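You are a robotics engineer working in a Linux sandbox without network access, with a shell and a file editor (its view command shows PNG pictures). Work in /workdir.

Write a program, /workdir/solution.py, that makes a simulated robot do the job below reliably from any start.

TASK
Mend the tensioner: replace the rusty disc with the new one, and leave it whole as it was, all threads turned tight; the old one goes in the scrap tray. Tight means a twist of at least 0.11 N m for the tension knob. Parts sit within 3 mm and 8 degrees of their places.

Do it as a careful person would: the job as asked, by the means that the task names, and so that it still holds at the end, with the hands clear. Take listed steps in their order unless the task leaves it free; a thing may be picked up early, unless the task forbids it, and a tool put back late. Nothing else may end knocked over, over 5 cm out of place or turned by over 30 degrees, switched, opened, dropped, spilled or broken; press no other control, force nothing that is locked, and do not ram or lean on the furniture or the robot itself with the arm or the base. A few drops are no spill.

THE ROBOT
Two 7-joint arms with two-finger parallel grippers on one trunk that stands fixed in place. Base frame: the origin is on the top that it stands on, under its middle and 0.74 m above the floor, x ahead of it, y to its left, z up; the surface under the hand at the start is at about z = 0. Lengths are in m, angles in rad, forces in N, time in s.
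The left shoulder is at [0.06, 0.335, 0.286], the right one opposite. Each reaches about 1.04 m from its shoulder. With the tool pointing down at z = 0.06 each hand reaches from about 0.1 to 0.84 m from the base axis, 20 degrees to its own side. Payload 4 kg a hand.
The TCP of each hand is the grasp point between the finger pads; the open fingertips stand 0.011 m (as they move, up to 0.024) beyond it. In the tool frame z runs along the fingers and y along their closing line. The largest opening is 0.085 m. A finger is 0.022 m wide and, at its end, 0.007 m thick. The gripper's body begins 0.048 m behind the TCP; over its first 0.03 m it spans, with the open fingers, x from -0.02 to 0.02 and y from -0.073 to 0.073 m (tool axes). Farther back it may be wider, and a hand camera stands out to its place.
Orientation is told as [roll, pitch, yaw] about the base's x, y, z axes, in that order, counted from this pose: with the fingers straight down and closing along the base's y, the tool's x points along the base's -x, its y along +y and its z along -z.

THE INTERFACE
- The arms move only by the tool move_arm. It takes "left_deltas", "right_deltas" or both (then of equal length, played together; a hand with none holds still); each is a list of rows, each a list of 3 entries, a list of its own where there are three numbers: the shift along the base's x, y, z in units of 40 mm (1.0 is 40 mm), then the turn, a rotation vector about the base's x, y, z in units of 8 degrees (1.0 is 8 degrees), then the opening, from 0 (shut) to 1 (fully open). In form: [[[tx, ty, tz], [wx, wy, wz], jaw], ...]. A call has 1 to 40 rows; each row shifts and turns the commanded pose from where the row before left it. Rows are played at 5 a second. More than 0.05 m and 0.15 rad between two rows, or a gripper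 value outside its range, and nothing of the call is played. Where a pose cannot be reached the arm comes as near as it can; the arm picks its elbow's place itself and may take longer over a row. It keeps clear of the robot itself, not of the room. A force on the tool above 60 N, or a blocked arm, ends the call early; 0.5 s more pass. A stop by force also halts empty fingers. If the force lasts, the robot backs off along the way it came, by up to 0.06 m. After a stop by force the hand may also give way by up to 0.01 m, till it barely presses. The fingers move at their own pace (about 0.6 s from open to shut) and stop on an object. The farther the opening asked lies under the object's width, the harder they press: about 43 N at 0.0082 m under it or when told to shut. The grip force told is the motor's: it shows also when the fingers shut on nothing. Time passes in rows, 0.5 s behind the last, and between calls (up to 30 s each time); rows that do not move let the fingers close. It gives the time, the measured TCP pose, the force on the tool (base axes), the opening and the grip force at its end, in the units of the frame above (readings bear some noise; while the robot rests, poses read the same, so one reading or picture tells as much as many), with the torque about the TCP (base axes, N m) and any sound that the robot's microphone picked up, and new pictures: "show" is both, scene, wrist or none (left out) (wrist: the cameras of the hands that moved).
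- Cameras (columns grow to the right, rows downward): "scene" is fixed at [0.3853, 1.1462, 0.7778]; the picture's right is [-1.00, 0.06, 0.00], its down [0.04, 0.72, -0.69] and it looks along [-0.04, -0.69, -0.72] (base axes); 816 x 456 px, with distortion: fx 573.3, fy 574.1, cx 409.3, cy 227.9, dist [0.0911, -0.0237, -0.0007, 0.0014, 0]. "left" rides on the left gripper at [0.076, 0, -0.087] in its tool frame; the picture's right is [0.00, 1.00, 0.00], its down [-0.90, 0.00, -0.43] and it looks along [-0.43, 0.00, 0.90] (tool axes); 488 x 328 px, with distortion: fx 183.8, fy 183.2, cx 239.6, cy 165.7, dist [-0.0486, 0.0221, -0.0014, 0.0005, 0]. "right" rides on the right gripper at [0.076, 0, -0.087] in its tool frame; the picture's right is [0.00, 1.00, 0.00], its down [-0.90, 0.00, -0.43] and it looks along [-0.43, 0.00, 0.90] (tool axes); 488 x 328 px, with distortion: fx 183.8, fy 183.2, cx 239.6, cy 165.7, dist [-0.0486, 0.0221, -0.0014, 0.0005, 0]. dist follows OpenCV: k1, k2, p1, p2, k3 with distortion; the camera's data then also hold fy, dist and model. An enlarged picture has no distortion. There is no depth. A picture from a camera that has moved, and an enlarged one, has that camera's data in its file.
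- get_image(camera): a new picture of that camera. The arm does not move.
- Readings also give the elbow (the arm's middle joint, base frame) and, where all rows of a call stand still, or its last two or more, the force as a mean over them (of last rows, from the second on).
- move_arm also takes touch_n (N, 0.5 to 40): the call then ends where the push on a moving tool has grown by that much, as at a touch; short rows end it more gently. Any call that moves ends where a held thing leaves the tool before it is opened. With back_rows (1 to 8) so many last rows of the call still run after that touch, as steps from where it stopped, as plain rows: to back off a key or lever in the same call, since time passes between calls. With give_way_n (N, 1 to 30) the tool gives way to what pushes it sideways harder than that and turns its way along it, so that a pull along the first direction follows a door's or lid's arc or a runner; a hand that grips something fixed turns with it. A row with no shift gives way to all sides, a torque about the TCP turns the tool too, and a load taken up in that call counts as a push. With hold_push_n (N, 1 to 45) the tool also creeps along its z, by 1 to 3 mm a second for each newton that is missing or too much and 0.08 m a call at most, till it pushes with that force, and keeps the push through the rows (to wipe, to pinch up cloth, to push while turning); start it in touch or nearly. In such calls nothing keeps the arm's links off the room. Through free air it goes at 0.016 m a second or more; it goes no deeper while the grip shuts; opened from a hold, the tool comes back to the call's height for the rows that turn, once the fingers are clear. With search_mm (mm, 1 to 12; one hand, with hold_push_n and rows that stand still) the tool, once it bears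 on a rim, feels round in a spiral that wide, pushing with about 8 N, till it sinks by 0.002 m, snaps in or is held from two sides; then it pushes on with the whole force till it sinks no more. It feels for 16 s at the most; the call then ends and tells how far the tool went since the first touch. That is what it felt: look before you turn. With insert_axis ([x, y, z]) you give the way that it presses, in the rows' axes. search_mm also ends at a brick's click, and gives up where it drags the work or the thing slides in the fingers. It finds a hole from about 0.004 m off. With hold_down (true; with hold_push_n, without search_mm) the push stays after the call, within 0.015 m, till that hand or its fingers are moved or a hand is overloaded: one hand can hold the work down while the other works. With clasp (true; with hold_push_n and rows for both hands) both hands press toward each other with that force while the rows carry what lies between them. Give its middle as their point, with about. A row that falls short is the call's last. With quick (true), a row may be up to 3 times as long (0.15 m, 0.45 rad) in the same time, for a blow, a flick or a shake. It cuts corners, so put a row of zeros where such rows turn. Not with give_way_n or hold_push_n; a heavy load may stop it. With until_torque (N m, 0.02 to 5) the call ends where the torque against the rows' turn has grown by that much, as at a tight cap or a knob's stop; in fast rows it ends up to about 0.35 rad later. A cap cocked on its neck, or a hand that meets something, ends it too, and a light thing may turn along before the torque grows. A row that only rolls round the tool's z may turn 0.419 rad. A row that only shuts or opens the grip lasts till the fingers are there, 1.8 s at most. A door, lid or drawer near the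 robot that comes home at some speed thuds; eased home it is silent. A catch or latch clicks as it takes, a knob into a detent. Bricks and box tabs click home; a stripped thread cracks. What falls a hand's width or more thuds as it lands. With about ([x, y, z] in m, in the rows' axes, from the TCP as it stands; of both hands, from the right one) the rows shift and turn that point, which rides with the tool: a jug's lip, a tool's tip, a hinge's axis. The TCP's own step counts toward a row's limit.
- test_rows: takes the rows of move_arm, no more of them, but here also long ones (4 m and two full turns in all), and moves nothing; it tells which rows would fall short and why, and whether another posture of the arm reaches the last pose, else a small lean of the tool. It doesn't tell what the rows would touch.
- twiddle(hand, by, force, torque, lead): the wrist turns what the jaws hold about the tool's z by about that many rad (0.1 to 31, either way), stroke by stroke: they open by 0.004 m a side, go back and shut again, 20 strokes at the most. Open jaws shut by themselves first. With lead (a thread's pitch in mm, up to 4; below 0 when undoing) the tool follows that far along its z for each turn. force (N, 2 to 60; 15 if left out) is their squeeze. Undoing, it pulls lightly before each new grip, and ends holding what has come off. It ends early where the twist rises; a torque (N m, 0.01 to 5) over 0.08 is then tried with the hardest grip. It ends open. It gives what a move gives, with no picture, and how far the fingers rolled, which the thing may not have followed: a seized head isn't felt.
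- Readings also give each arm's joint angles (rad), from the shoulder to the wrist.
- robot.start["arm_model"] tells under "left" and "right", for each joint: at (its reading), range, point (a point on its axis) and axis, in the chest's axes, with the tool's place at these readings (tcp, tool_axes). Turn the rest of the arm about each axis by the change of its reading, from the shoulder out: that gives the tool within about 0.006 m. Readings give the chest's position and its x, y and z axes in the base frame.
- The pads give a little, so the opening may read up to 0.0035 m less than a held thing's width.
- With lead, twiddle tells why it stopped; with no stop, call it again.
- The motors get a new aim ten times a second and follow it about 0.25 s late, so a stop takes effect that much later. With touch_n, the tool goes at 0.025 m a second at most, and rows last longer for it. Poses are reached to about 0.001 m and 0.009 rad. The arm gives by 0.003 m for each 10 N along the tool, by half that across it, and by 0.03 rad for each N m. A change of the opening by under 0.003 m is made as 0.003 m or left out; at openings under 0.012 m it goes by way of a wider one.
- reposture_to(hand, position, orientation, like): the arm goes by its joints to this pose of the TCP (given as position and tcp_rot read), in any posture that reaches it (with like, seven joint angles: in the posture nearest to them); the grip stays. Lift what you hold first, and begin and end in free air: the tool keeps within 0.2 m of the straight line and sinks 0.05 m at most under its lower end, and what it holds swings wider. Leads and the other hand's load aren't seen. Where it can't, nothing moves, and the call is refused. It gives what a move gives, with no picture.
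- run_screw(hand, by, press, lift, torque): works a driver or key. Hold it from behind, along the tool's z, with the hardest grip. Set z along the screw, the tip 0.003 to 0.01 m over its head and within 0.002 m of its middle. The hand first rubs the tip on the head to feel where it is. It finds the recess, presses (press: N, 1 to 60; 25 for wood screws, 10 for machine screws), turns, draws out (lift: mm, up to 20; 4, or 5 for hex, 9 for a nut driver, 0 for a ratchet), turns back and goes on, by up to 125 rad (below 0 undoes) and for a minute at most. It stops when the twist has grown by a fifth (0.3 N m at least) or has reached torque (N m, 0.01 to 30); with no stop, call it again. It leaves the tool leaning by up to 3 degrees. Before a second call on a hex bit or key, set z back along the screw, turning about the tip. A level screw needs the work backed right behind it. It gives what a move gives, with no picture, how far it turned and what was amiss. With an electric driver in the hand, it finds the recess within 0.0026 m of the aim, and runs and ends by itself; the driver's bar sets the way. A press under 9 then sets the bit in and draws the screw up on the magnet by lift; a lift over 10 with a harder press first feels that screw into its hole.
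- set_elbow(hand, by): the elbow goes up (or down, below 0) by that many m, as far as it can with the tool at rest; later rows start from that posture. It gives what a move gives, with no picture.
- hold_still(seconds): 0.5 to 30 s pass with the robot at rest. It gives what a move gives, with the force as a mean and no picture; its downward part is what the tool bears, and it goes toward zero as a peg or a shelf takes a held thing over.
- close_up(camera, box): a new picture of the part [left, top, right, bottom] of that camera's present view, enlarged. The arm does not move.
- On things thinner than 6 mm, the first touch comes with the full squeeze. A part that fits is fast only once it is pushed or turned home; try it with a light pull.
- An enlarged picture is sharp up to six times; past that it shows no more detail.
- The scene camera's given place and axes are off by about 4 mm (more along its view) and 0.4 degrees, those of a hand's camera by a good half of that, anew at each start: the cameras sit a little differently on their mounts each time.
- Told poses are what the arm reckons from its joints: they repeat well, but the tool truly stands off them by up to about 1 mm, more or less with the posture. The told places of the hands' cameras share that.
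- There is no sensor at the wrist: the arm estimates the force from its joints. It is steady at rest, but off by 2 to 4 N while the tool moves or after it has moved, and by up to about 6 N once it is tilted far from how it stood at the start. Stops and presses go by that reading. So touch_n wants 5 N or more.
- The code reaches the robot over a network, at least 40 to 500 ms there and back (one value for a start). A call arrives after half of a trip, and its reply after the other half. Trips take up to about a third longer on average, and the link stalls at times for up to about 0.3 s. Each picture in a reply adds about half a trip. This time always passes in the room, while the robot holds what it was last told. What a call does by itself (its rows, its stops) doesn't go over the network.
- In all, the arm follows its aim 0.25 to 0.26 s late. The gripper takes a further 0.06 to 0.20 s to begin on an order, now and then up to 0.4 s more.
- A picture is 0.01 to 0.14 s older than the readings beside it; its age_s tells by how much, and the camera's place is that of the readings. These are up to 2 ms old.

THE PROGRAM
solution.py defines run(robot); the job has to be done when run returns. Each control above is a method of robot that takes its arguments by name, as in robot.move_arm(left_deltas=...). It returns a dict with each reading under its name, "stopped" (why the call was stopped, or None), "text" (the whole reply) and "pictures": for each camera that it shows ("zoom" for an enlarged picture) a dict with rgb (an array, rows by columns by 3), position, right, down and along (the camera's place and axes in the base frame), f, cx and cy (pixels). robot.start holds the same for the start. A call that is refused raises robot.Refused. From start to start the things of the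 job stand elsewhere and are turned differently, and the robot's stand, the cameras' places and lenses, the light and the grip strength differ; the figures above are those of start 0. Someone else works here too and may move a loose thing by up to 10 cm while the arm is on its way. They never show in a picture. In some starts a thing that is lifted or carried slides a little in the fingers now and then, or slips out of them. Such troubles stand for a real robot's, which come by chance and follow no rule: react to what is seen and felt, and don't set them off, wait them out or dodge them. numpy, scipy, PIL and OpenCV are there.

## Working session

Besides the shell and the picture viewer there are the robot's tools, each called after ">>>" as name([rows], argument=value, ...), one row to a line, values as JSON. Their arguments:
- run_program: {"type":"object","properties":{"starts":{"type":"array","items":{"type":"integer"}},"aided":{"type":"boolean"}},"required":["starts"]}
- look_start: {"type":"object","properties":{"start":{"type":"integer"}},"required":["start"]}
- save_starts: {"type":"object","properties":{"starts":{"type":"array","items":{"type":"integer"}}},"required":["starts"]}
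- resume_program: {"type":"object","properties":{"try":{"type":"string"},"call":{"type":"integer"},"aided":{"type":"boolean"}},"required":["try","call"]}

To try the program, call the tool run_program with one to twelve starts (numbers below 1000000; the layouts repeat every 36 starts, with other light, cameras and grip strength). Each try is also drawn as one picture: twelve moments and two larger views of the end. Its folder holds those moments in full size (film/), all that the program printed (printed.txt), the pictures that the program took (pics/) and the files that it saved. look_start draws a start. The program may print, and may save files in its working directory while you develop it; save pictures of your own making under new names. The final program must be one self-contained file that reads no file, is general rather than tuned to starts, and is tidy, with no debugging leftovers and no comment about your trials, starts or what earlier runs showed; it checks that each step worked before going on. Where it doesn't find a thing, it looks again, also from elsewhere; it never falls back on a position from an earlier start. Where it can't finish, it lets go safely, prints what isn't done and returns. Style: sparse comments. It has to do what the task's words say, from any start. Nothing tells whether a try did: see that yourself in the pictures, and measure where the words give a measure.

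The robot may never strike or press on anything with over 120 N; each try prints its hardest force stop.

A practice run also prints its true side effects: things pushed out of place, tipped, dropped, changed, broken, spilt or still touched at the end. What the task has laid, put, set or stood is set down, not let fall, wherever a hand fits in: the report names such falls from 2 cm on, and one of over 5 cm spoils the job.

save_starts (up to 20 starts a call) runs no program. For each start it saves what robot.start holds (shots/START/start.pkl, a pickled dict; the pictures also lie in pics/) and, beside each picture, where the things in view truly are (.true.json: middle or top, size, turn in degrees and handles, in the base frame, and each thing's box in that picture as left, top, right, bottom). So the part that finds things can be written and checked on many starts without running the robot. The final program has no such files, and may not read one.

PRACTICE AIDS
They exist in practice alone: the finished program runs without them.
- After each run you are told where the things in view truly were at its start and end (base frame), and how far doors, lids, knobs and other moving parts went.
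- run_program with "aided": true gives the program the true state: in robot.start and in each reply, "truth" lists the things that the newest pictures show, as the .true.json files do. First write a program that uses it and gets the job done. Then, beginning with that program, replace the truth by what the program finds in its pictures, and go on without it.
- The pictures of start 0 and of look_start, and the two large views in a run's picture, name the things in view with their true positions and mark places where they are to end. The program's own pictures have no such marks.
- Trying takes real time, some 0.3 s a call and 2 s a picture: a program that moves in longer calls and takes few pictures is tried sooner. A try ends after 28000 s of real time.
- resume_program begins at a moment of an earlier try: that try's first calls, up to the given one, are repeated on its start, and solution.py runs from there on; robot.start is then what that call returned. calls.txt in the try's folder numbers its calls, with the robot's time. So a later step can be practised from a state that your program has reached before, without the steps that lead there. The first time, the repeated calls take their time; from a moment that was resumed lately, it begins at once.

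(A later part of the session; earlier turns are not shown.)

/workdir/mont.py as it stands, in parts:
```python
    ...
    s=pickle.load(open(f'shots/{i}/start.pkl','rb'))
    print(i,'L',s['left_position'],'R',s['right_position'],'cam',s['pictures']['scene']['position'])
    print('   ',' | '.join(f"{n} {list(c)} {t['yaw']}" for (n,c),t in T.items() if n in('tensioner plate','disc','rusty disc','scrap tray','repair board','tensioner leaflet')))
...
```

View /workdir/pics/m0.png

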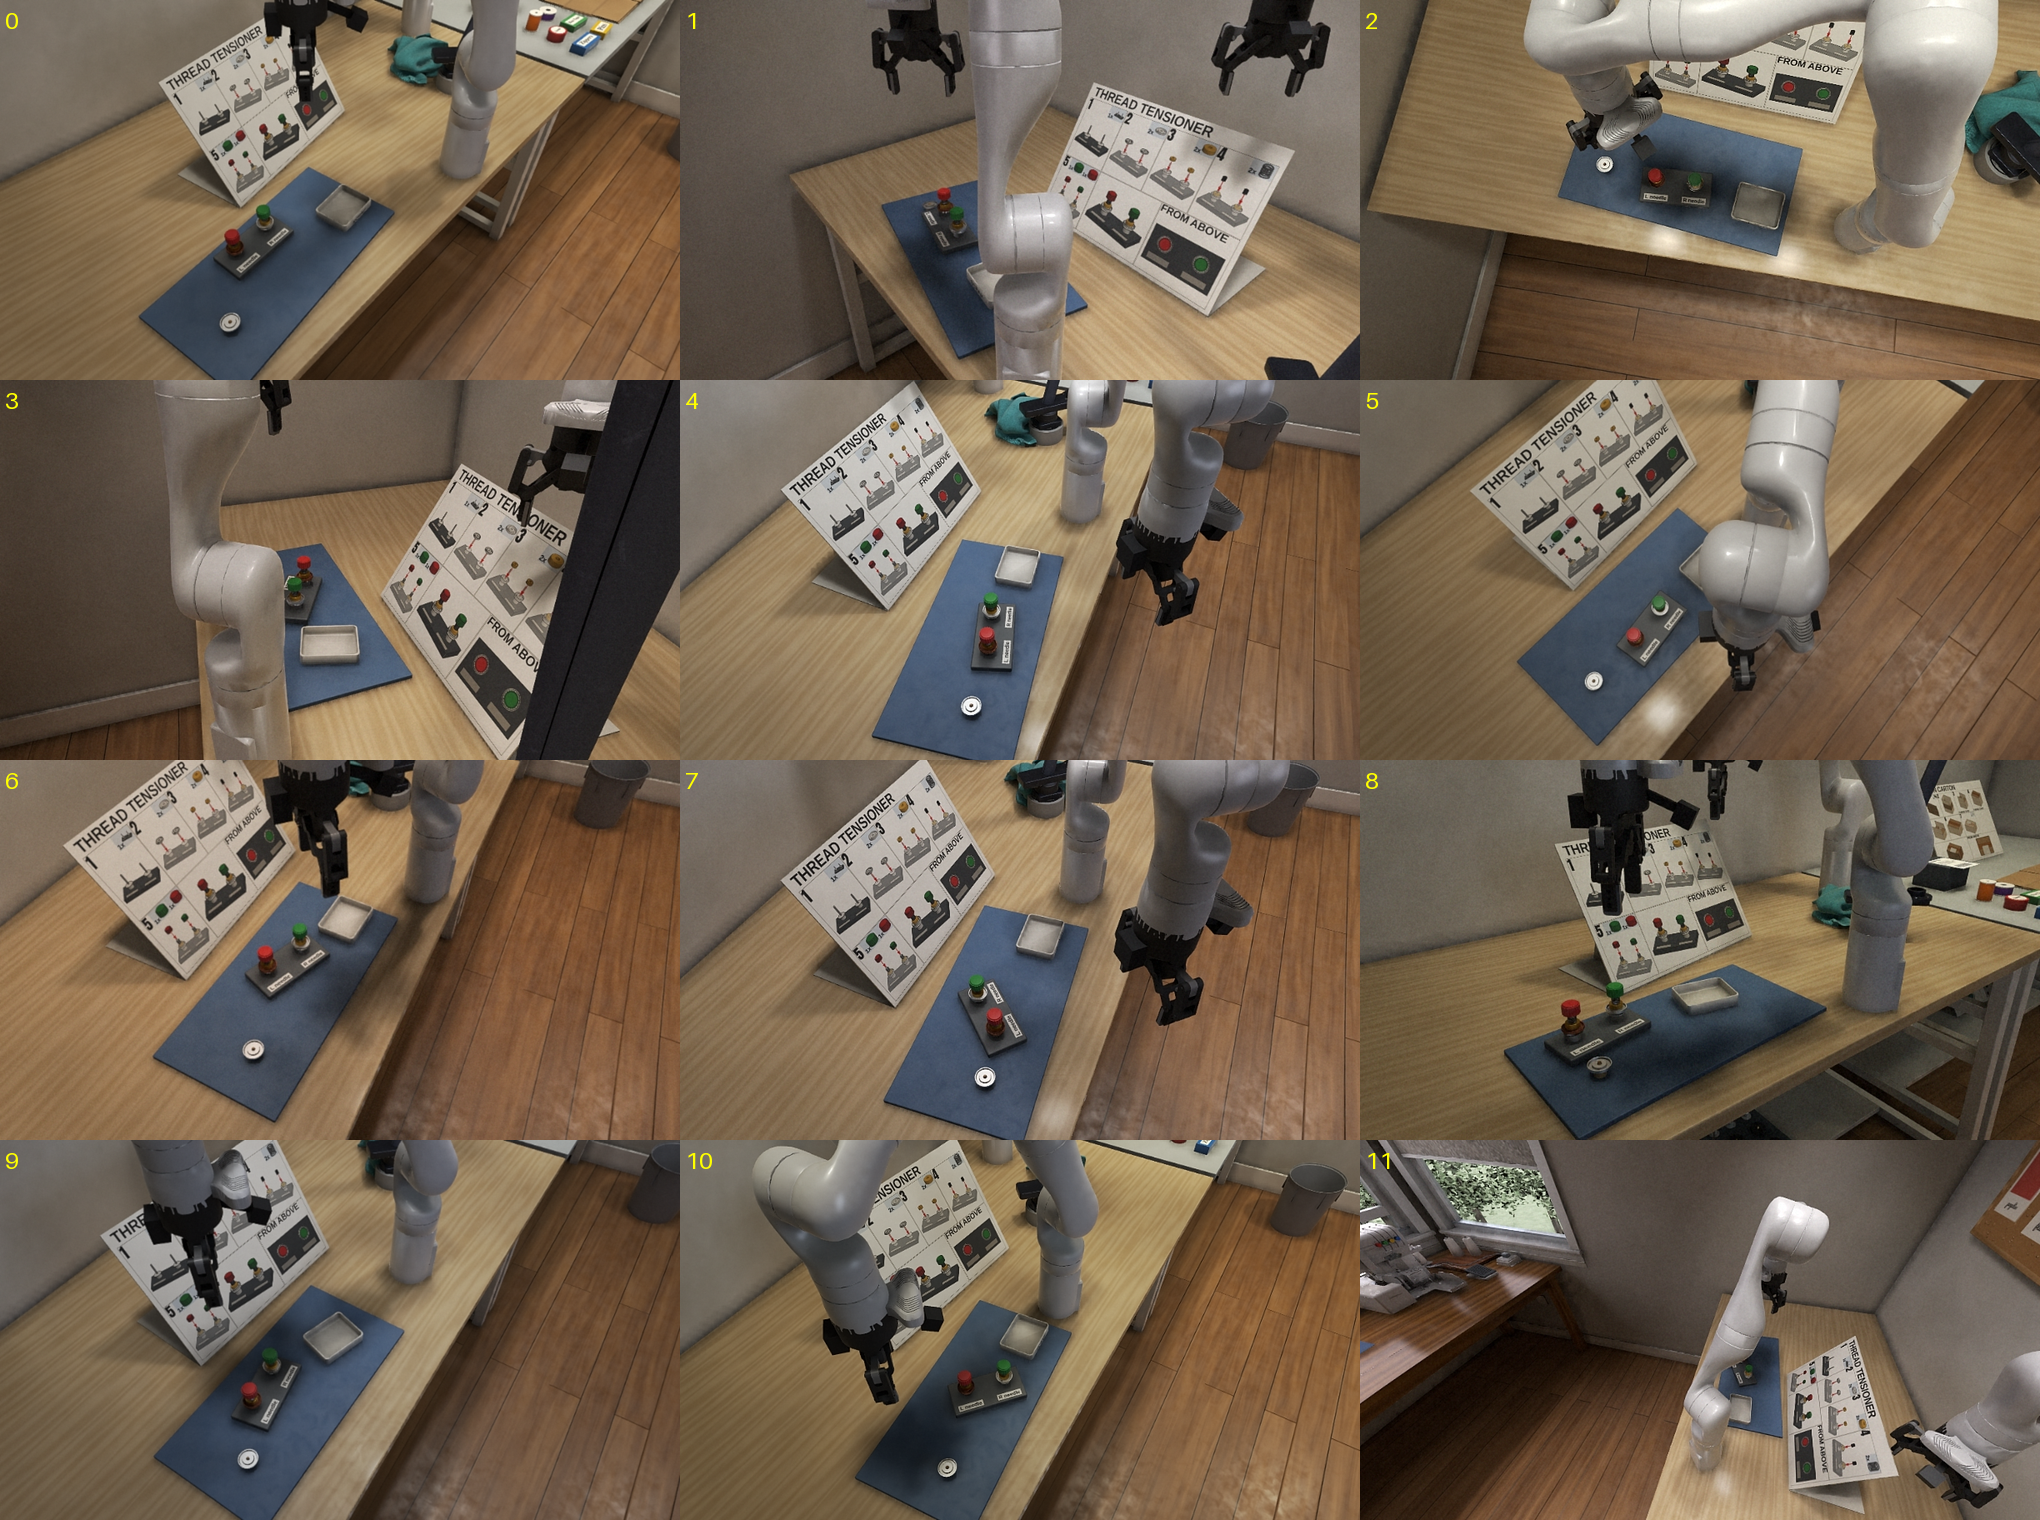

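```bash
cd /workdir; cat > mont2.py <<'E'
from PIL import Image, ImageDraw
import os,json,sys
ids=sorted(int(d) for d in os.listdir('shots'))
for k in range(0,len(ids),20):
    M=Image.new('RGB',(4*488,5*328))
    for j,i in enumerate(ids[k:k+20]):
        im=Image.open(f'shots/{i}/pics/000_left.png')
        ImageDraw.Draw(im).text((5,5),str(i),fill='yellow',font_size=24)
        M.paste(im,((j%4)*488,(j//4)*328))
    M.save(f'pics/w{k//20}.png')
M=Image.new('RGB',(1800,600))
for j,i in enumerate([1,21,34]):
    T=json.load(open(f'shots/{i}/pics/000_scene.true.json'))['things']
    for t in T: print(i,t)
    b=[t['box'] for t in T if t['name']=='tensioner plate'][0]
    cx,cy=(b[0]+b[2])//2,(b[1]+b[3])//2
    M.paste(Image.open(f'shots/{i}/pics/000_scene.png').crop((cx-75,cy-75,cx+75,cy+75)).resize((600,600),Image.LANCZOS),(600*j,0))
M.save('pics/a.png')
E
python3 mont2.py | grep -E "disc'|plate|board"
```

```text
1 {'name': 'tensioner plate', 'centre': [0.416, 0.534, 0.045], 'size': [0.15, 0.076, 0.071], 'yaw': -148.0, 'tilt': 0, 'foot_top_z': [0.009, 0.08], 'box': [289, 240, 358, 307]}
1 {'name': 'disc', 'centre': [0.485, 0.592, 0.026], 'size': [0.034, 0.034, 0.006], 'yaw': -148.0, 'tilt': 10, 'foot_top_z': [0.019, 0.032], 'box': [290, 241, 309, 250]}
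1 {'name': 'disc', 'centre': [0.387, 0.506, 0.044], 'size': [0.034, 0.034, 0.006], 'yaw': -148.0, 'tilt': 0, 'foot_top_z': [0.041, 0.047], 'box': [323, 266, 344, 279]}
1 {'name': 'rusty disc', 'centre': [0.455, 0.549, 0.044], 'size': [0.034, 0.034, 0.006], 'yaw': -148.0, 'tilt': 0, 'foot_top_z': [0.041, 0.047], 'box': [309, 242, 328, 254]}
1 {'name': 'repair board', 'centre': [0.369, 0.478, 0.016], 'size': [0.48, 0.24, 0.031], 'yaw': -146.0, 'tilt': 0, 'foot_top_z': [0.0, 0.031], 'box': [240, 216, 490, 432]}
21 {'name': 'tensioner plate', 'centre': [0.429, 0.548, 0.045], 'size': [0.15, 0.076, 0.071], 'yaw': -104.0, 'tilt': 0, 'foot_top_z': [0.009, 0.08], 'box': [332, 227, 388, 259]}
21 {'name': 'disc', 'centre': [0.433, 0.634, 0.026], 'size': [0.034, 0.034, 0.006], 'yaw': -133.0, 'tilt': 13, 'foot_top_z': [0.018, 0.034], 'box': [325, 233, 337, 243]}
21 {'name': 'disc', 'centre': [0.428, 0.508, 0.044], 'size': [0.034, 0.034, 0.006], 'yaw': -104.0, 'tilt': 0, 'foot_top_z': [0.041, 0.047], 'box': [367, 235, 378, 243]}
21 {'name': 'rusty disc', 'centre': [0.447, 0.585, 0.044], 'size': [0.034, 0.034, 0.006], 'yaw': -104.0, 'tilt': 0, 'foot_top_z': [0.041, 0.047], 'box': [342, 228, 353, 237]}
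21 {'name': 'repair board', 'centre': [0.337, 0.502, 0.016], 'size': [0.48, 0.24, 0.031], 'yaw': -136.0, 'tilt': 0, 'foot_top_z': [0.0, 0.031], 'box': [292, 206, 457, 350]}
34 {'name': 'tensioner plate', 'centre': [0.366, 0.583, 0.045], 'size': [0.15, 0.076, 0.071], 'yaw': -129.0, 'tilt': 0, 'foot_top_z': [0.009, 0.08], 'box': [292, 296, 371, 392]}
34 {'name': 'disc', 'centre': [0.425, 0.649, 0.026], 'size': [0.034, 0.034, 0.006], 'yaw': -135.0, 'tilt': 10, 'foot_top_z': [0.019, 0.032], 'box': [297, 379, 321, 404]}
34 {'name': 'disc', 'centre': [0.348, 0.547, 0.044], 'size': [0.034, 0.034, 0.006], 'yaw': -129.0, 'tilt': 0, 'foot_top_z': [0.041, 0.047], 'box': [324, 301, 347, 319]}
34 {'name': 'rusty disc', 'centre': [0.398, 0.608, 0.044], 'size': [0.034, 0.034, 0.006], 'yaw': -129.0, 'tilt': 0, 'foot_top_z': [0.041, 0.047], 'box': [305, 346, 328, 366]}
34 {'name': 'repair board', 'centre': [0.331, 0.516, 0.016], 'size': [0.48, 0.24, 0.031], 'yaw': -136.0, 'tilt': 0, 'foot_top_z': [0.0, 0.031], 'box': [193, 179, 458, 460]}
```

View /workdir/pics/w0.png

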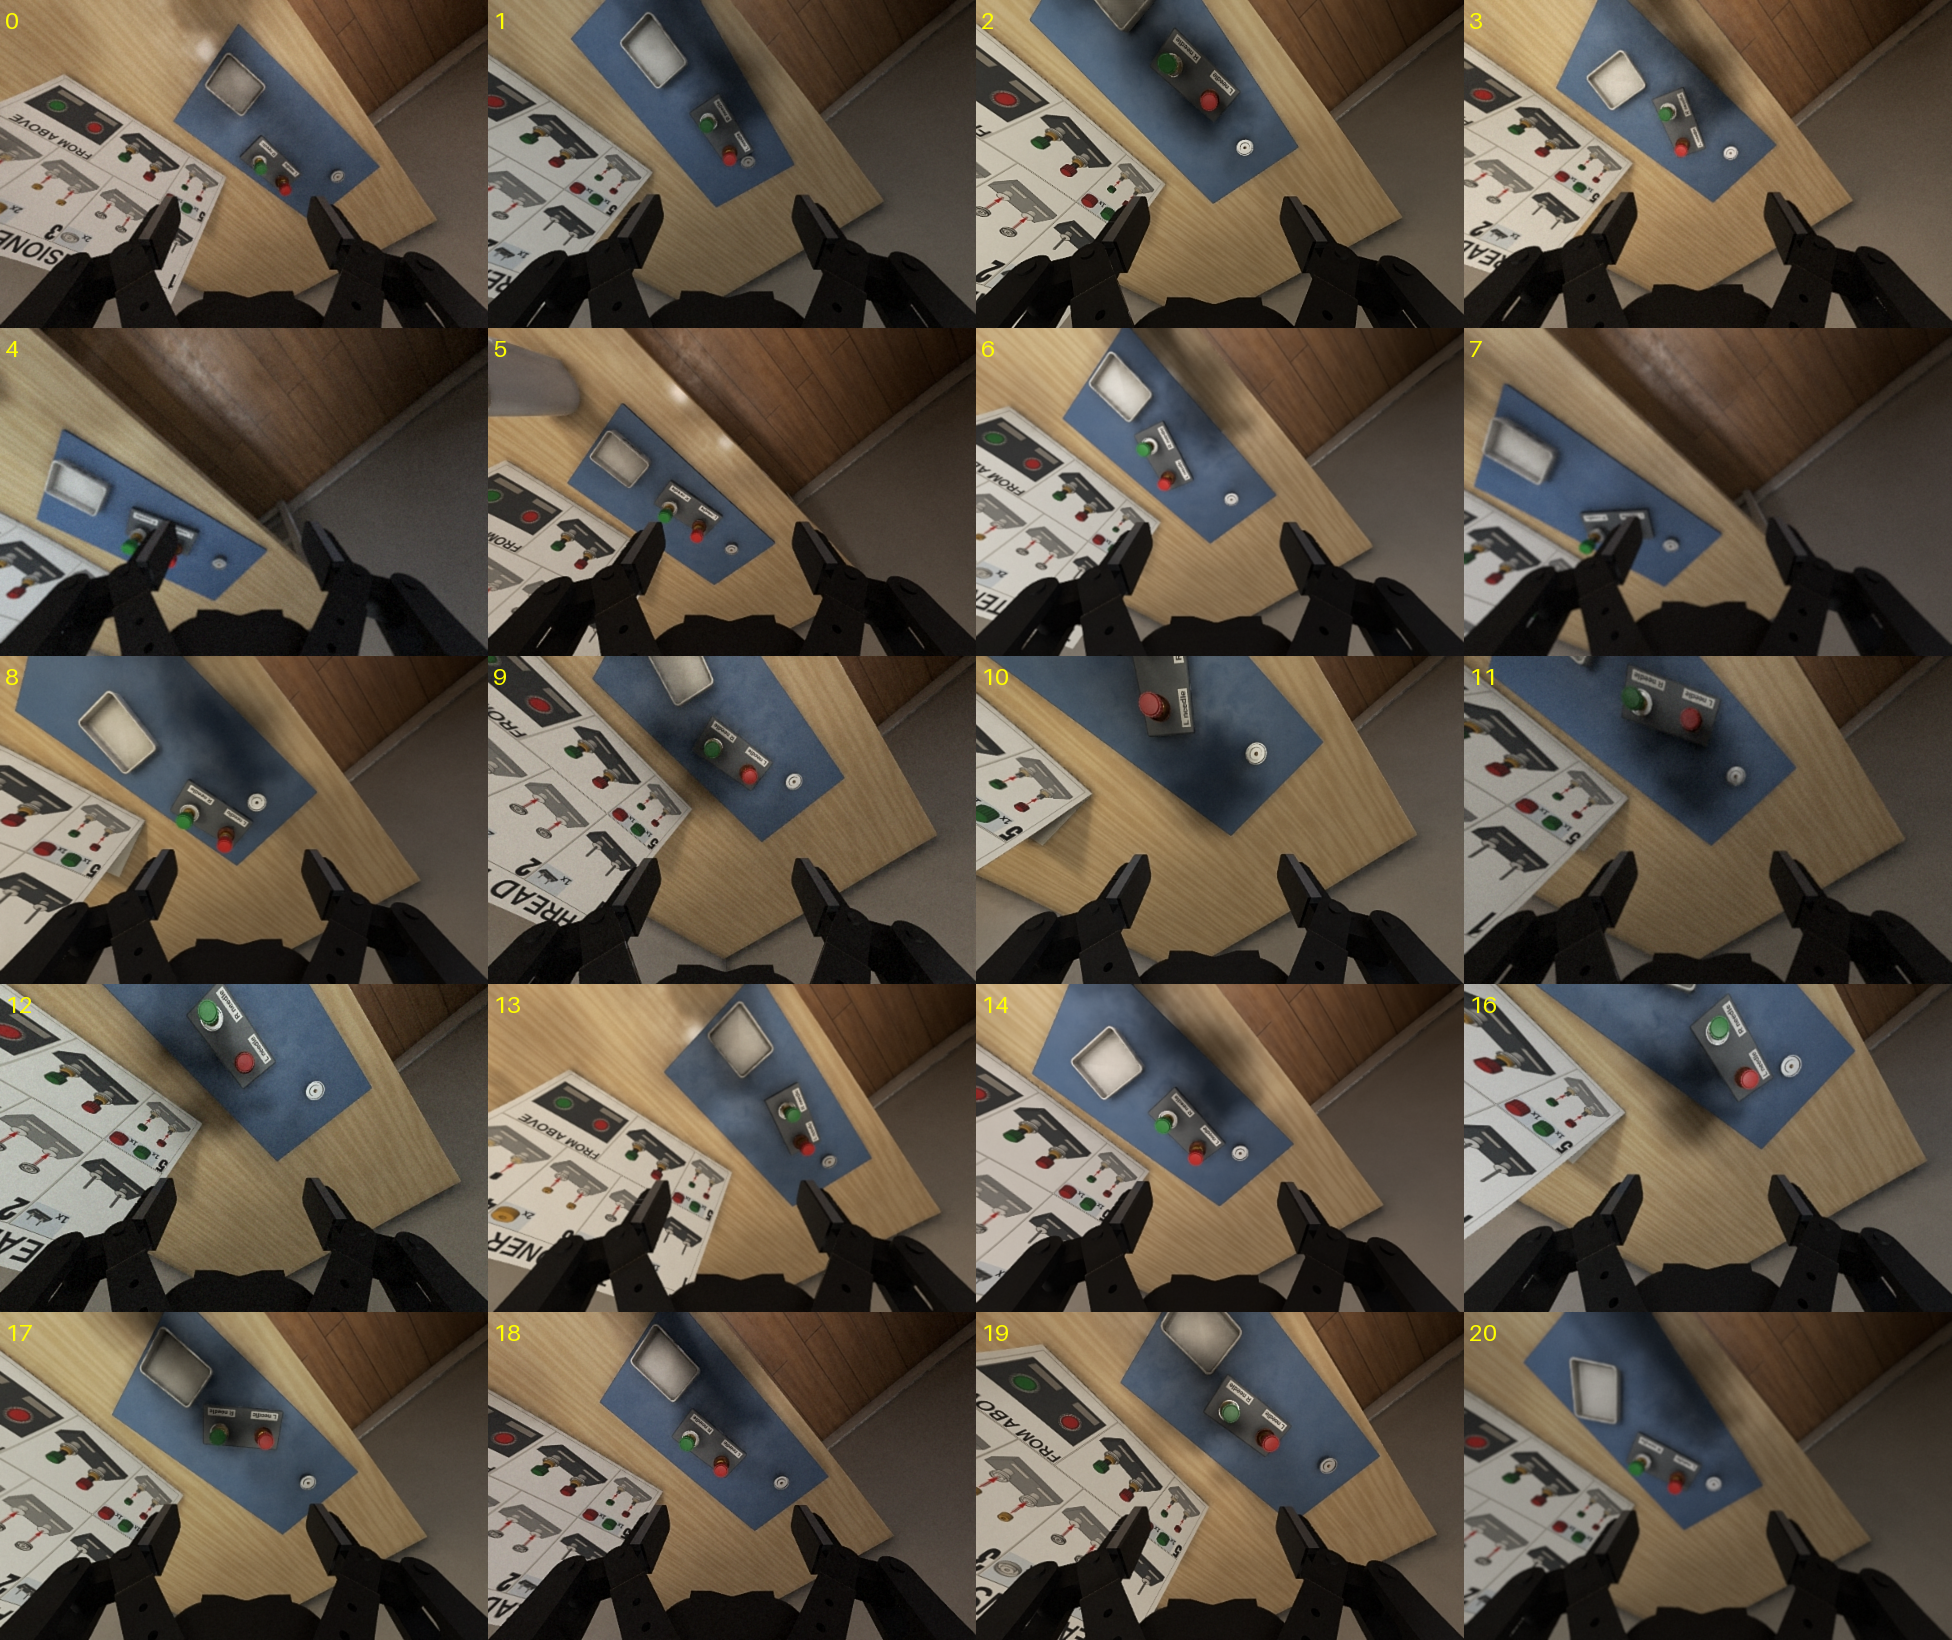

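View /workdir/pics/a.png

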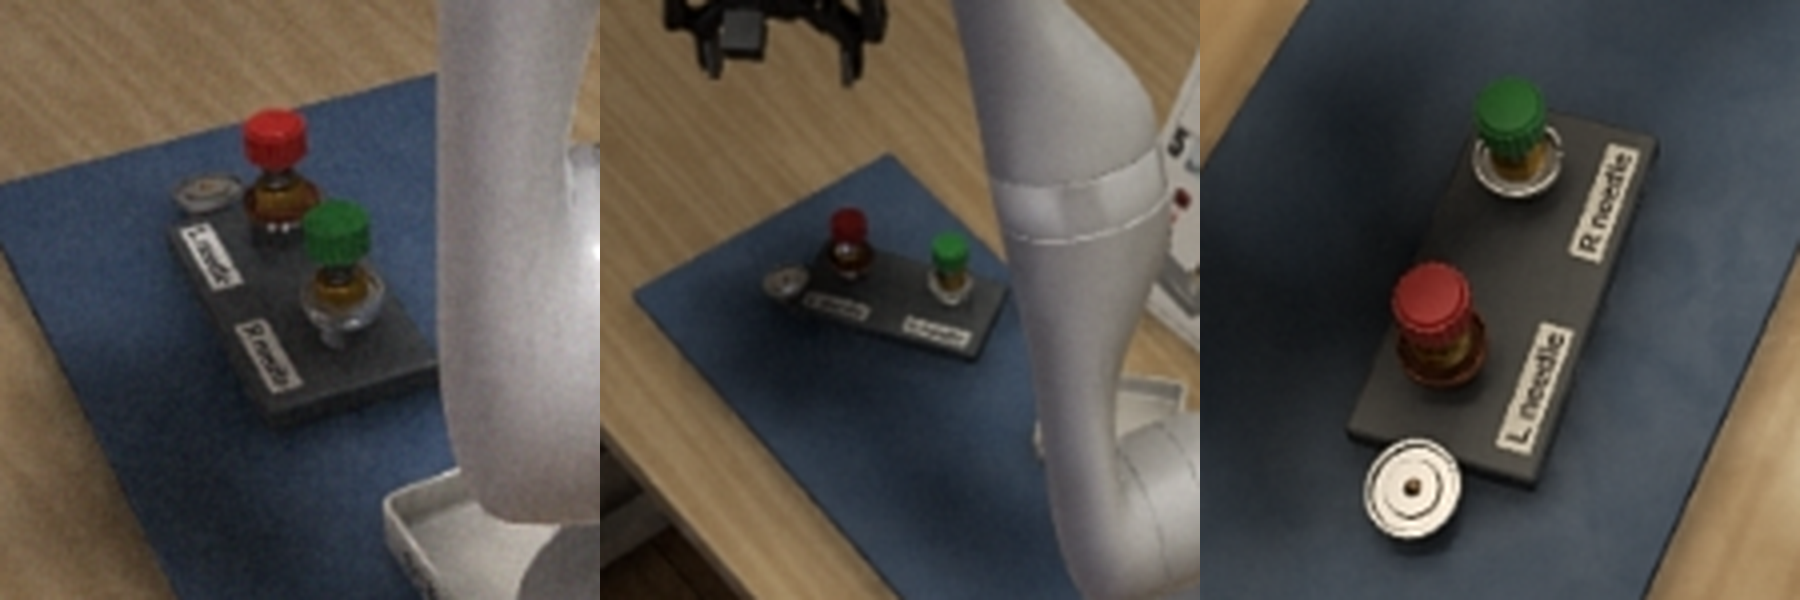

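```bash
mkdir -p /workdir/dev; cd /workdir; cat > dev/base.py <<'E'
import numpy as np, cv2, pickle
from scipy.spatial.transform import Rotation as Rot
R0=np.diag([-1.,1.,-1.])
def rot_of(rpy): return Rot.from_euler('xyz',rpy).as_matrix()@R0
def down(yaw,pitch=0.,roll=0.): return Rot.from_euler('xyz',[roll,pitch,yaw]).as_matrix()@R0
class Arm:
    def __init__(s,robot):
        s.r=robot; s.last=robot.start; s.jaw=min(1.,s.last['left_grip_width']/0.085); s.n=0
    @property
    def p(s): return np.array(s.last['left_position'])
    @property
    def R(s): return rot_of(s.last['left_tcp_rot'])
    def rep(s,tag=''):
        l=s.last
        print(tag,'t',l['time'],'p',l['left_position'],'r',l['left_tcp_rot'],'F',l['left_wrist_force'],'T',l['left_torque'],'w',l['left_grip_width'],'gf',l['left_finger_force'],'j7',l['left_joint angles'][6],'stop',l['stopped'])
    def extra(s):
        for ln in s.last['text'].split('\n'):
            if not ln.startswith(('left_','right_','chest','time')): print('   >',ln)
    def go(s,p=None,R=None,jaw=None,step=0.035,turn=0.13,tag='',tail=0,**kw):
        d=np.zeros(3) if p is None else np.array(p)-s.p
        w=np.zeros(3) if R is None else Rot.from_matrix(R@s.R.T).as_rotvec()
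        return s.by(d,w,jaw,step,turn,tag,tail,**kw)
    def by(s,d=(0,0,0),w=(0,0,0),jaw=None,step=0.035,turn=0.13,tag='',tail=0,**kw):
        d=np.array(d,float);w=np.array(w,float)
        if jaw is not None: s.jaw=jaw
        n=int(max(1,np.ceil(np.linalg.norm(d)/step),np.ceil(np.linalg.norm(w)/turn)))
        rows=[[list(d/n/0.04),list(w/n/np.radians(8)),s.jaw]]*n+[[[0,0,0],[0,0,0],s.jaw]]*tail
        for k in range(0,len(rows),40):
            s.last=s.r.move_arm(left_deltas=rows[k:k+40],**kw)
            if s.last['stopped']: break
        s.rep(tag); s.extra()
        return s.last
    def call(s,name,**kw):
        s.last=getattr(s.r,name)(**kw); s.rep(name); s.extra(); return s.last
    def zoom(s,X,half=40,cam='left'):
        if cam=='left':
            C=s.p+s.R@np.array([0.076,0,-0.087]); A=s.R@np.array([[0,1,0],[-.9023,0,-.431],[-.431,0,.9023]]).T
            v=A.T@(np.array(X)-C); c=s.r.start['pictures']['left'] if 'pictures' in s.r.start and 'left' in s.r.start['pictures'] else dict(f=183.8,cx=240,cy=165)
            u=(c['cx']+c['f']*v[0]/v[2],c['cy']+c['f']*v[1]/v[2])
        else:
            c=s.r.start['pictures'][cam]; d=np.array(X)-c['position']; z=d@c['along']
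            u=(c['cx']+c['f']*(d@c['right'])/z,c['cy']+c['f']*(d@c['down'])/z)
        box=[int(u[0]-half*1.488),int(u[1]-half),int(u[0]+half*1.488),int(u[1]+half)]
        r=s.r.close_up(camera=cam,box=box)
        z=r['pictures']['zoom']
        print('zoom',box,z['rgb'].shape,{k:v for k,v in z.items() if k!='rgb'})
        return z
def things(rep,name): 
    t=rep['truth']; t=t['things'] if isinstance(t,dict) else t
    return [x for x in t if x['name']==name]
E
cat dev/base.py > solution.py; cat >> solution.py <<'E'
def run(robot):
    a=Arm(robot)
    print(robot.start['truth'])
    P=np.array(things(robot.start,'rusty disc')[0]['centre'])
    N=np.array(min(things(robot.start,'disc'),key=lambda t:t['centre'][2])['centre'])
    a.go(P+[0,0,0.12],down(0.7),show='wrist')
    a.zoom(P+[0,0,.02],30)
    a.go(P+[0,0,0.065],show='wrist')
    a.zoom(P+[0,0,.02],45)
    # tilted for a side view
    R=down(0.7,-0.6)
    a.go(P+[0,0,0.04]-R[:,2]*0.04,R,show='both')
    a.zoom(P+[0,0,.01],55)
    a.go(P+[0,0,0.1],down(0.7))
    a.go(N+[0,0,0.1])
    a.go(N+[0,0,0.035],show='wrist')
    a.zoom(N,30)
    a.go(N+[0,0,0.04]-R[:,2]*0.03,R,show='both')
    a.zoom(N,30)
    a.go(N+[0,0,0.15],down(0.7))
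E
```

```text
(no output)
```

>>> run_program(starts=[0], aided=true)

```text
start 0: the program ran to its end; ended at 22 s after 13 calls; force stops 0; side effects: none; picture: runs/003_start0/film.png
truly, at the start (base frame, m): tensioner plate middle [0.525, 0.556, 0.045], turned -133.0 degrees; disc middle [0.554, 0.726, 0.024], turned -129.0 degrees; pressure collar middle [0.558, 0.58, 0.051], turned -133.0 degrees; tension spring middle [0.558, 0.58, 0.062], turned -133.0 degrees; disc middle [0.504, 0.521, 0.044], turned -133.0 degrees; pressure collar middle [0.504, 0.521, 0.051], turned -133.0 degrees; tension spring middle [0.504, 0.521, 0.062], turned -133.0 degrees; tension knob middle [0.558, 0.58, 0.078], turned -133.0 degrees; tension knob middle [0.504, 0.521, 0.078], turned -133.0 degrees; rusty disc middle [0.558, 0.58, 0.044], turned -133.0 degrees; scrap top [0.342, 0.467, 0.013], turned -129.0 degrees; scrap tray middle [0.342, 0.467, 0.02], turned -129.0 degrees; tensioner leaflet middle [0.518, 0.215, 0.133], turned -126.0 degrees; repair board middle [0.476, 0.583, 0.016], turned -129.0 degrees
truly, at the end (base frame, m): tensioner plate middle [0.525, 0.556, 0.045], turned -133.0 degrees; disc middle [0.554, 0.726, 0.024], turned -129.0 degrees; pressure collar middle [0.558, 0.58, 0.051], turned -133.0 degrees; tension spring middle [0.558, 0.58, 0.062], turned -133.0 degrees; disc middle [0.504, 0.521, 0.044], turned -133.0 degrees; pressure collar middle [0.504, 0.521, 0.051], turned -133.0 degrees; tension spring middle [0.504, 0.521, 0.062], turned -133.0 degrees; tension knob middle [0.558, 0.58, 0.078], turned -133.0 degrees; tension knob middle [0.504, 0.521, 0.078], turned -133.0 degrees; rusty disc middle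 [0.558, 0.58, 0.044], turned -133.0 degrees; scrap top [0.342, 0.467, 0.013], turned -129.0 degrees; repair board middle [0.476, 0.583, 0.016], turned -129.0 degrees; tensioner leaflet middle [0.518, 0.215, 0.133], turned -126.0 degrees; scrap tray middle [0.342, 0.467, 0.02], turned -129.0 degrees
1092] r [0.002, -0.002, 0.698] F [0.2, 0.5, 0.9] T [-0.16, 0.01, -0.12] w 0.0853 gf 0.0 j7 -2.962 stop None
   > left joints allow a turn about the tool's z of: [6.283, -0.349]
zoom [172, 134, 306, 224] (327, 488, 3) {'position': array([0.4999, 0.5308, 0.195 ]), 'right': array([-0.64  ,  0.7684, -0.0013]), 'down': array([0.6931, 0.5781, 0.4305]), 'along': array([ 0.3316,  0.2746, -0.9026]), 'f': 660.0, 'cx': 246.3, 'cy': 114.7, 'age_s': 0.056}
 t 7.8 p [0.5401, 0.5643, 0.1178] r [-0.002, -0.599, 0.705] F [-1.8, 3.2, 2.2] T [-0.58, -0.05, -0.35] w 0.0853 gf 0.0 j7 -2.59 stop None
   > left joints allow a turn about the tool's z of: [6.283, -0.873]
zoom [158, 97, 321, 207] (327, 488, 3) {'position': array([0.4559, 0.4926, 0.1453]), 'right': array([-0.6459,  0.7634, -0.0036]), 'down': array([0.384 , 0.329 , 0.8627]), 'along': array([ 0.6598,  0.5558, -0.5057]), 'f': 538.5, 'cx': 244.4, 'cy': 204.3, 'age_s': 0.045}
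 t 11.3 p [0.558, 0.5798, 0.1438] r [-0.001, 0.004, 0.698] F [-1.3, -0.3, 1.7] T [-0.05, -0.07, -0.08] w 0.0853 gf 0.2 j7 -2.911 stop None
   > left joints allow a turn about the tool's z of: [6.283, -0.349]
 t 13.3 p [0.5543, 0.7256, 0.1227] r [-0.006, 0.006, 0.698] F [-1.6, -1.2, -0.1] T [0.12, -0.36, 0.0] w 0.0853 gf 0.0 j7 -2.803 stop None
   > left joints allow a turn about the tool's z of: [6.283, -0.349]
 t 14.7 p [0.5537, 0.7272, 0.0592] r [-0.006, 0.004, 0.698] F [0.2, -1.0, 2.4] T [0.11, 0.04, -0.01] w 0.0853 gf 0.0 j7 -2.77 stop None
   > left joints allow a turn about the tool's z of: [6.283, -0.349]
zoom [193, 155, 283, 215] (327, 488, 3) {'position': array([0.4957, 0.6783, 0.1457]), 'right': array([-0.6413,  0.7673, -0.0063]), 'down': array([0.6922, 0.582 , 0.4267]), 'along': array([ 0.3311,  0.2692, -0.9044]), 'f': 990.0, 'cx': 252.7, 'cy': 58.4, 'age_s': 0.051}
 t 17.9 p [0.5415, 0.715, 0.0894] r [0.005, -0.604, 0.696] F [-2.8, 3.3, -0.8] T [-0.38, -0.47, -0.55] w 0.0853 gf 0.1 j7 -1.6 stop None
   > left joints allow a turn about the tool's z of: [4.887, -2.793]
zoom [195, 115, 284, 175] (327, 488, 3) {'position': array([0.4565, 0.6437, 0.1168]), 'right': array([-0.6415,  0.7671,  0.0022]), 'down': array([0.3853, 0.3197, 0.8656]), 'along': array([ 0.6632,  0.5562, -0.5007]), 'f': 995.1, 'cx': 244.5, 'cy': 276.6, 'age_s': 0.029}
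 t 21.8 p [0.5536, 0.7258, 0.1737] r [0.002, 0.005, 0.702] F [-2.9, -2.2, -0.1] T [0.17, -0.53, -0.12] w 0.0853 gf 0.2 j7 -2.817 stop None
   > left joints allow a turn about the tool's z of: [6.283, -0.349]
```

```bash
cd /workdir; ls runs/003_start0 runs/003_start0/pics; cat runs/003_start0/calls.txt | cut -c1-200; cat > dev/sheet.py <<'E'
import sys,glob
from PIL import Image, ImageDraw
def sheet(files,out,cols=3,w=650):
    ims=[Image.open(f).convert('RGB') for f in files]
    ims=[i.resize((w,int(i.height*w/i.width)),Image.LANCZOS) for i in ims]
    h=max(i.height for i in ims); rows=(len(ims)+cols-1)//cols
    M=Image.new('RGB',(cols*w,rows*h))
    for j,(i,f) in enumerate(zip(ims,files)):
        ImageDraw.Draw(i).text((4,4),'/'.join(f.split('/')[1::2]) ,fill='yellow',font_size=14)
        M.paste(i,((j%cols)*w,(j//cols)*h))
    M.save(out)
if __name__=='__main__':
    sheet(sys.argv[3:],'pics/a.png',int(sys.argv[1]),int(sys.argv[2]))
E
python3 dev/sheet.py 3 650 runs/003_start0/pics/*zoom*.png runs/003_start0/pics/00[3]*left.png
```

```text
runs/003_start0:
calls.txt
film
film.png
pics
printed.txt
solution.py

runs/003_start0/pics:
000_left.json
000_left.png
000_right.json
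000_right.png
000_scene.json
000_scene.png
001_left.json
001_left.png
002_zoom.json
002_zoom.png
003_left.json
003_left.png
004_zoom.json
004_zoom.png
006_left.json
006_left.png
006_scene.json
006_scene.png
007_zoom.json
007_zoom.png
011_left.json
011_left.png
012_zoom.json
012_zoom.png
013_left.json
013_left.png
013_scene.json
013_scene.png
014_zoom.json
014_zoom.png
1 2.6 s move_arm
2 3.2 s close_up
3 4.7 s move_arm
4 5.3 s close_up
5 7.8 s move_arm
6 8.6 s close_up
7 11.3 s move_arm
8 13.3 s move_arm
9 14.7 s move_arm
10 15.3 s close_up
11 17.9 s move_arm
12 18.7 s close_up
13 21.8 s move_arm
```

View /workdir/pics/a.png

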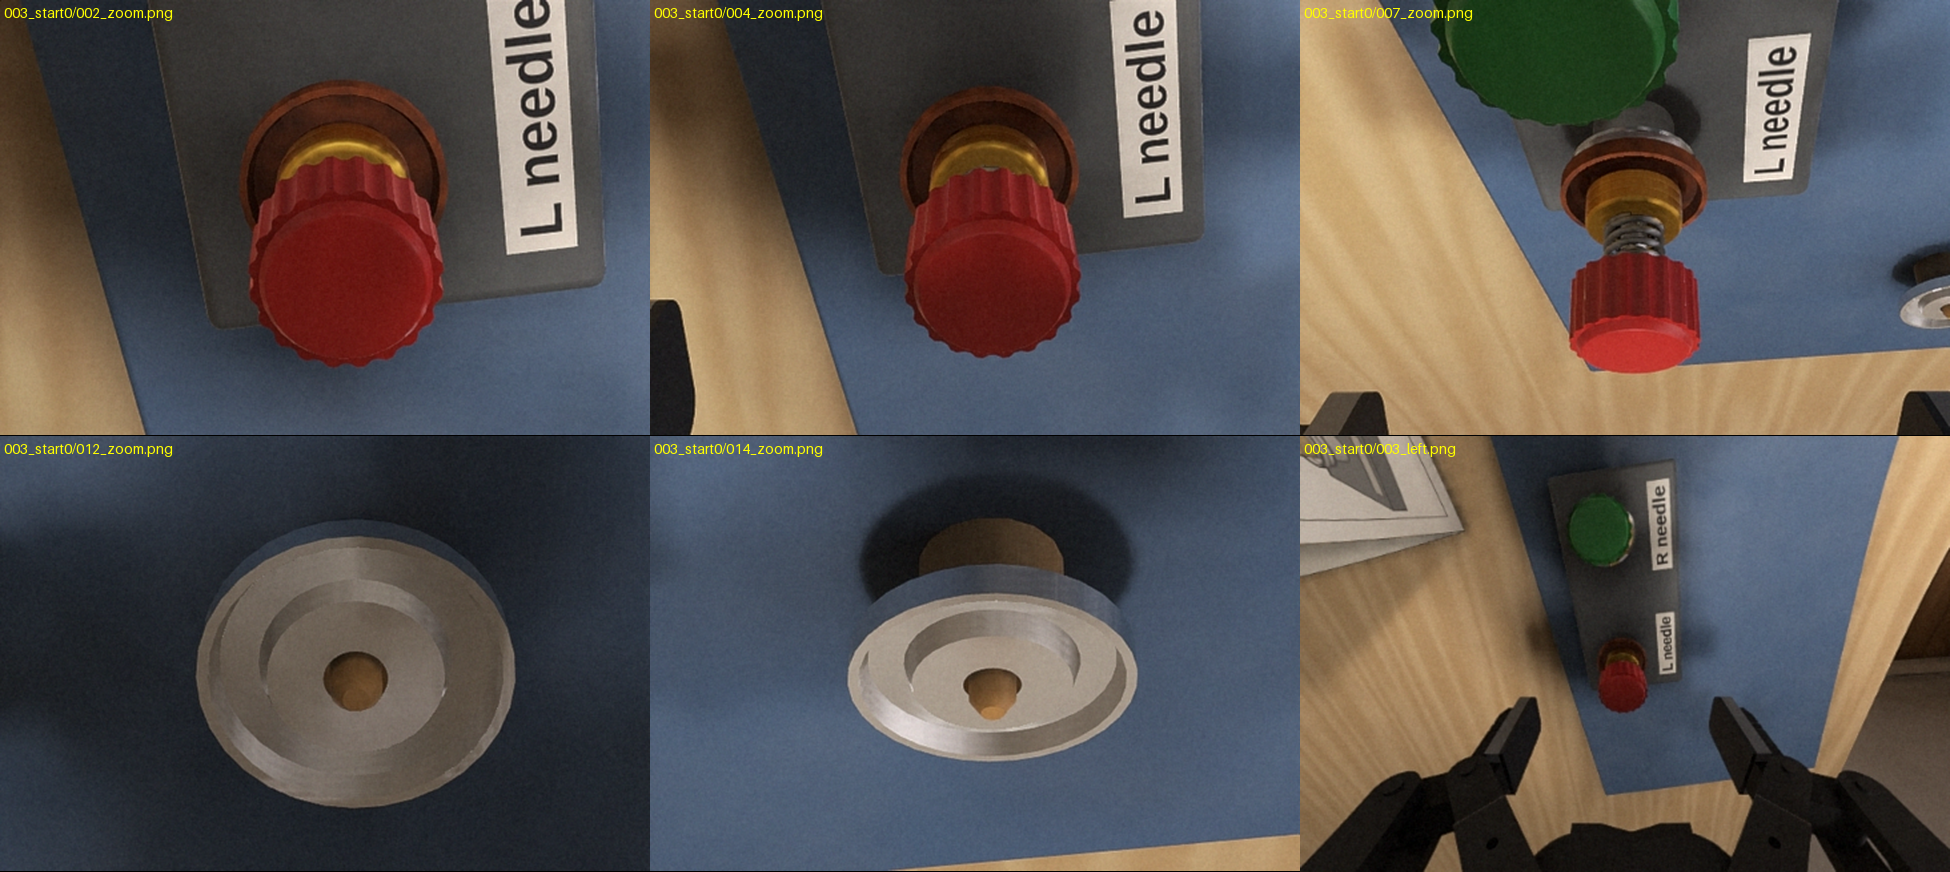

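```bash
cd /workdir; cat dev/base.py > solution.py; cat >> solution.py <<'E'
def run(robot):
    a=Arm(robot)
    P=np.array(things(robot.start,'rusty disc')[0]['centre'])
    Q=np.array([0.47,0.66,0.0])
    a.go(Q+[0,0,0.08],down(-0.8),show='wrist')
    for w in [0.085,0.05,0.034,0.022,0.012]:
        a.go(Q+[0,0,0.042],jaw=w/0.085,tail=3,show='wrist')
        a.by([0,0,-0.026],step=0.001,touch_n=5,tag='touch %g'%w)
        a.call('hold_still',seconds=0.5)
    a.go(Q+[0,0,0.14],jaw=0.045/0.085)
    a.go([P[0],P[1],0.14])
    a.go([P[0],P[1],0.096],show='wrist')
    a.go([P[0],P[1],0.096],show='wrist')
    a.call('twiddle',hand='left',by=-6.28,force=40,lead=-1.0)
    r=robot.get_image(camera='left'); print([ (t['name'],t['centre'],t['yaw']) for t in r['truth'] if 'centre' in t and t['name'].startswith(('tension','pres'))])
E
```

```text
(no output)
```

>>> run_program(starts=[0], aided=true)

```text
start 0: the program ran to its end; ended at 89 s after 22 calls; force stops 0; side effects: none; picture: runs/004_start0/film.png
truly, at the start (base frame, m): tensioner plate middle [0.525, 0.556, 0.045], turned -133.0 degrees; disc middle [0.554, 0.726, 0.024], turned -129.0 degrees; pressure collar middle [0.558, 0.58, 0.051], turned -133.0 degrees; tension spring middle [0.558, 0.58, 0.062], turned -133.0 degrees; disc middle [0.504, 0.521, 0.044], turned -133.0 degrees; pressure collar middle [0.504, 0.521, 0.051], turned -133.0 degrees; tension spring middle [0.504, 0.521, 0.062], turned -133.0 degrees; tension knob middle [0.558, 0.58, 0.078], turned -133.0 degrees; tension knob middle [0.504, 0.521, 0.078], turned -133.0 degrees; rusty disc middle [0.558, 0.58, 0.044], turned -133.0 degrees; scrap top [0.342, 0.467, 0.013], turned -129.0 degrees; scrap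 tray middle [0.342, 0.467, 0.02], turned -129.0 degrees; tensioner leaflet middle [0.518, 0.215, 0.133], turned -126.0 degrees; repair board middle [0.476, 0.583, 0.016], turned -129.0 degrees
truly, at the end (base frame, m): tensioner plate middle [0.525, 0.555, 0.045], turned -133.0 degrees; disc middle [0.554, 0.726, 0.024], turned -129.0 degrees; pressure collar middle [0.558, 0.58, 0.051], turned -133.0 degrees; tension spring middle [0.558, 0.58, 0.063], turned -133.0 degrees; disc middle [0.504, 0.521, 0.044], turned -133.0 degrees; pressure collar middle [0.504, 0.521, 0.051], turned -133.0 degrees; tension spring middle [0.504, 0.521, 0.062], turned -133.0 degrees; tension knob middle [0.558, 0.579, 0.079], turned -132.0 degrees; tension knob middle [0.504, 0.521, 0.078], turned -133.0 degrees; rusty disc middle [0.558, 0.58, 0.044], turned -133.0 degrees; scrap top [0.342, 0.467, 0.013], turned -129.0 degrees; repair board middle [0.476, 0.583, 0.016], turned -129.0 degrees; scrap tray middle [0.342, 0.467, 0.02], turned -129.0 degrees; tensioner leaflet middle [0.518, 0.215, 0.133], turned -126.0 degrees
ies on the row's line, as far along as the tool got
hold_still t 35.9 p [0.47, 0.6598, 0.0327] r [0.0, -0.002, -0.805] F [-1.1, -2.0, 1.4] T [0.28, -0.24, 0.04] w 0.0224 gf 0.1 j7 -1.44 stop None
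 t 37.7 p [0.4695, 0.6596, 0.0419] r [0.0, -0.002, -0.805] F [-2.7, -0.6, 1.4] T [0.29, -0.49, 0.0] w 0.0124 gf 0.0 j7 -1.443 stop None
   > left joints allow a turn about the tool's z of: [5.585, -2.094]
touch 0.012 t 41.5 p [0.4698, 0.66, 0.033] r [0.0, -0.002, -0.805] F [-0.2, -2.1, 1.5] T [0.25, -0.08, 0.05] w 0.012 gf 0.1 j7 -1.438 stop stopped in row 13 (left hand): the force on the tool changed by as much as was asked; the commanded pose now lies on the row's line, as far along as the tool got
   > left joints allow a turn about the tool's z of: [5.585, -2.094]
   > stopped in row 13 (left hand): the force on the tool changed by as much as was asked; the commanded pose now lies on the row's line, as far along as the tool got
hold_still t 43.0 p [0.4699, 0.6602, 0.033] r [0.0, -0.002, -0.805] F [-0.1, -1.8, 1.1] T [0.24, -0.1, 0.05] w 0.0124 gf 0.0 j7 -1.438 stop None
 t 44.6 p [0.4697, 0.6598, 0.1401] r [0.0, 0.0, -0.805] F [-2.5, -1.6, 0.1] T [0.29, -0.45, -0.01] w 0.0452 gf 0.1 j7 -1.477 stop None
   > left joints allow a turn about the tool's z of: [5.411, -2.094]
 t 46.4 p [0.5579, 0.5799, 0.14] r [0.0, 0.002, -0.804] F [-0.3, -1.3, -0.1] T [0.13, -0.14, 0.05] w 0.0452 gf 0.0 j7 -1.696 stop None
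   > left joints allow a turn about the tool's z of: [5.585, -1.745]
 t 47.7 p [0.558, 0.5796, 0.0967] r [0.0, -0.002, -0.805] F [-0.7, -0.5, 0.9] T [0.16, -0.09, 0.0] w 0.0452 gf 0.0 j7 -1.676 stop None
   > left joints allow a turn about the tool's z of: [5.585, -1.92]
 t 49.0 p [0.5578, 0.5806, 0.0952] r [0.0, -0.002, -0.805] F [-1.3, -1.4, -0.1] T [0.34, -0.21, -0.07] w 0.0452 gf 0.0 j7 -1.674 stop None
   > left joints allow a turn about the tool's z of: [5.585, -1.92]
twiddle t 88.0 p [0.5589, 0.5786, 0.0956] r [-0.004, -0.007, -0.81] F [-0.4, -1.1, 0.3] T [0.17, -0.2, -0.11] w 0.0408 gf 0.1 j7 -1.599 stop None
   > fingers rolled: -6.283
   > strokes: 4
[('tensioner plate', [0.525, 0.555, 0.045], -133.0), ('pressure collar', [0.558, 0.58, 0.051], -133.0), ('tension spring', [0.558, 0.58, 0.063], -133.0), ('pressure collar', [0.504, 0.521, 0.051], -133.0), ('tension spring', [0.504, 0.521, 0.062], -133.0), ('tension knob', [0.558, 0.579, 0.079], -132.0), ('tension knob', [0.504, 0.521, 0.078], -133.0), ('tensioner leaflet', [0.518, 0.215, 0.133], -126.0)]
```

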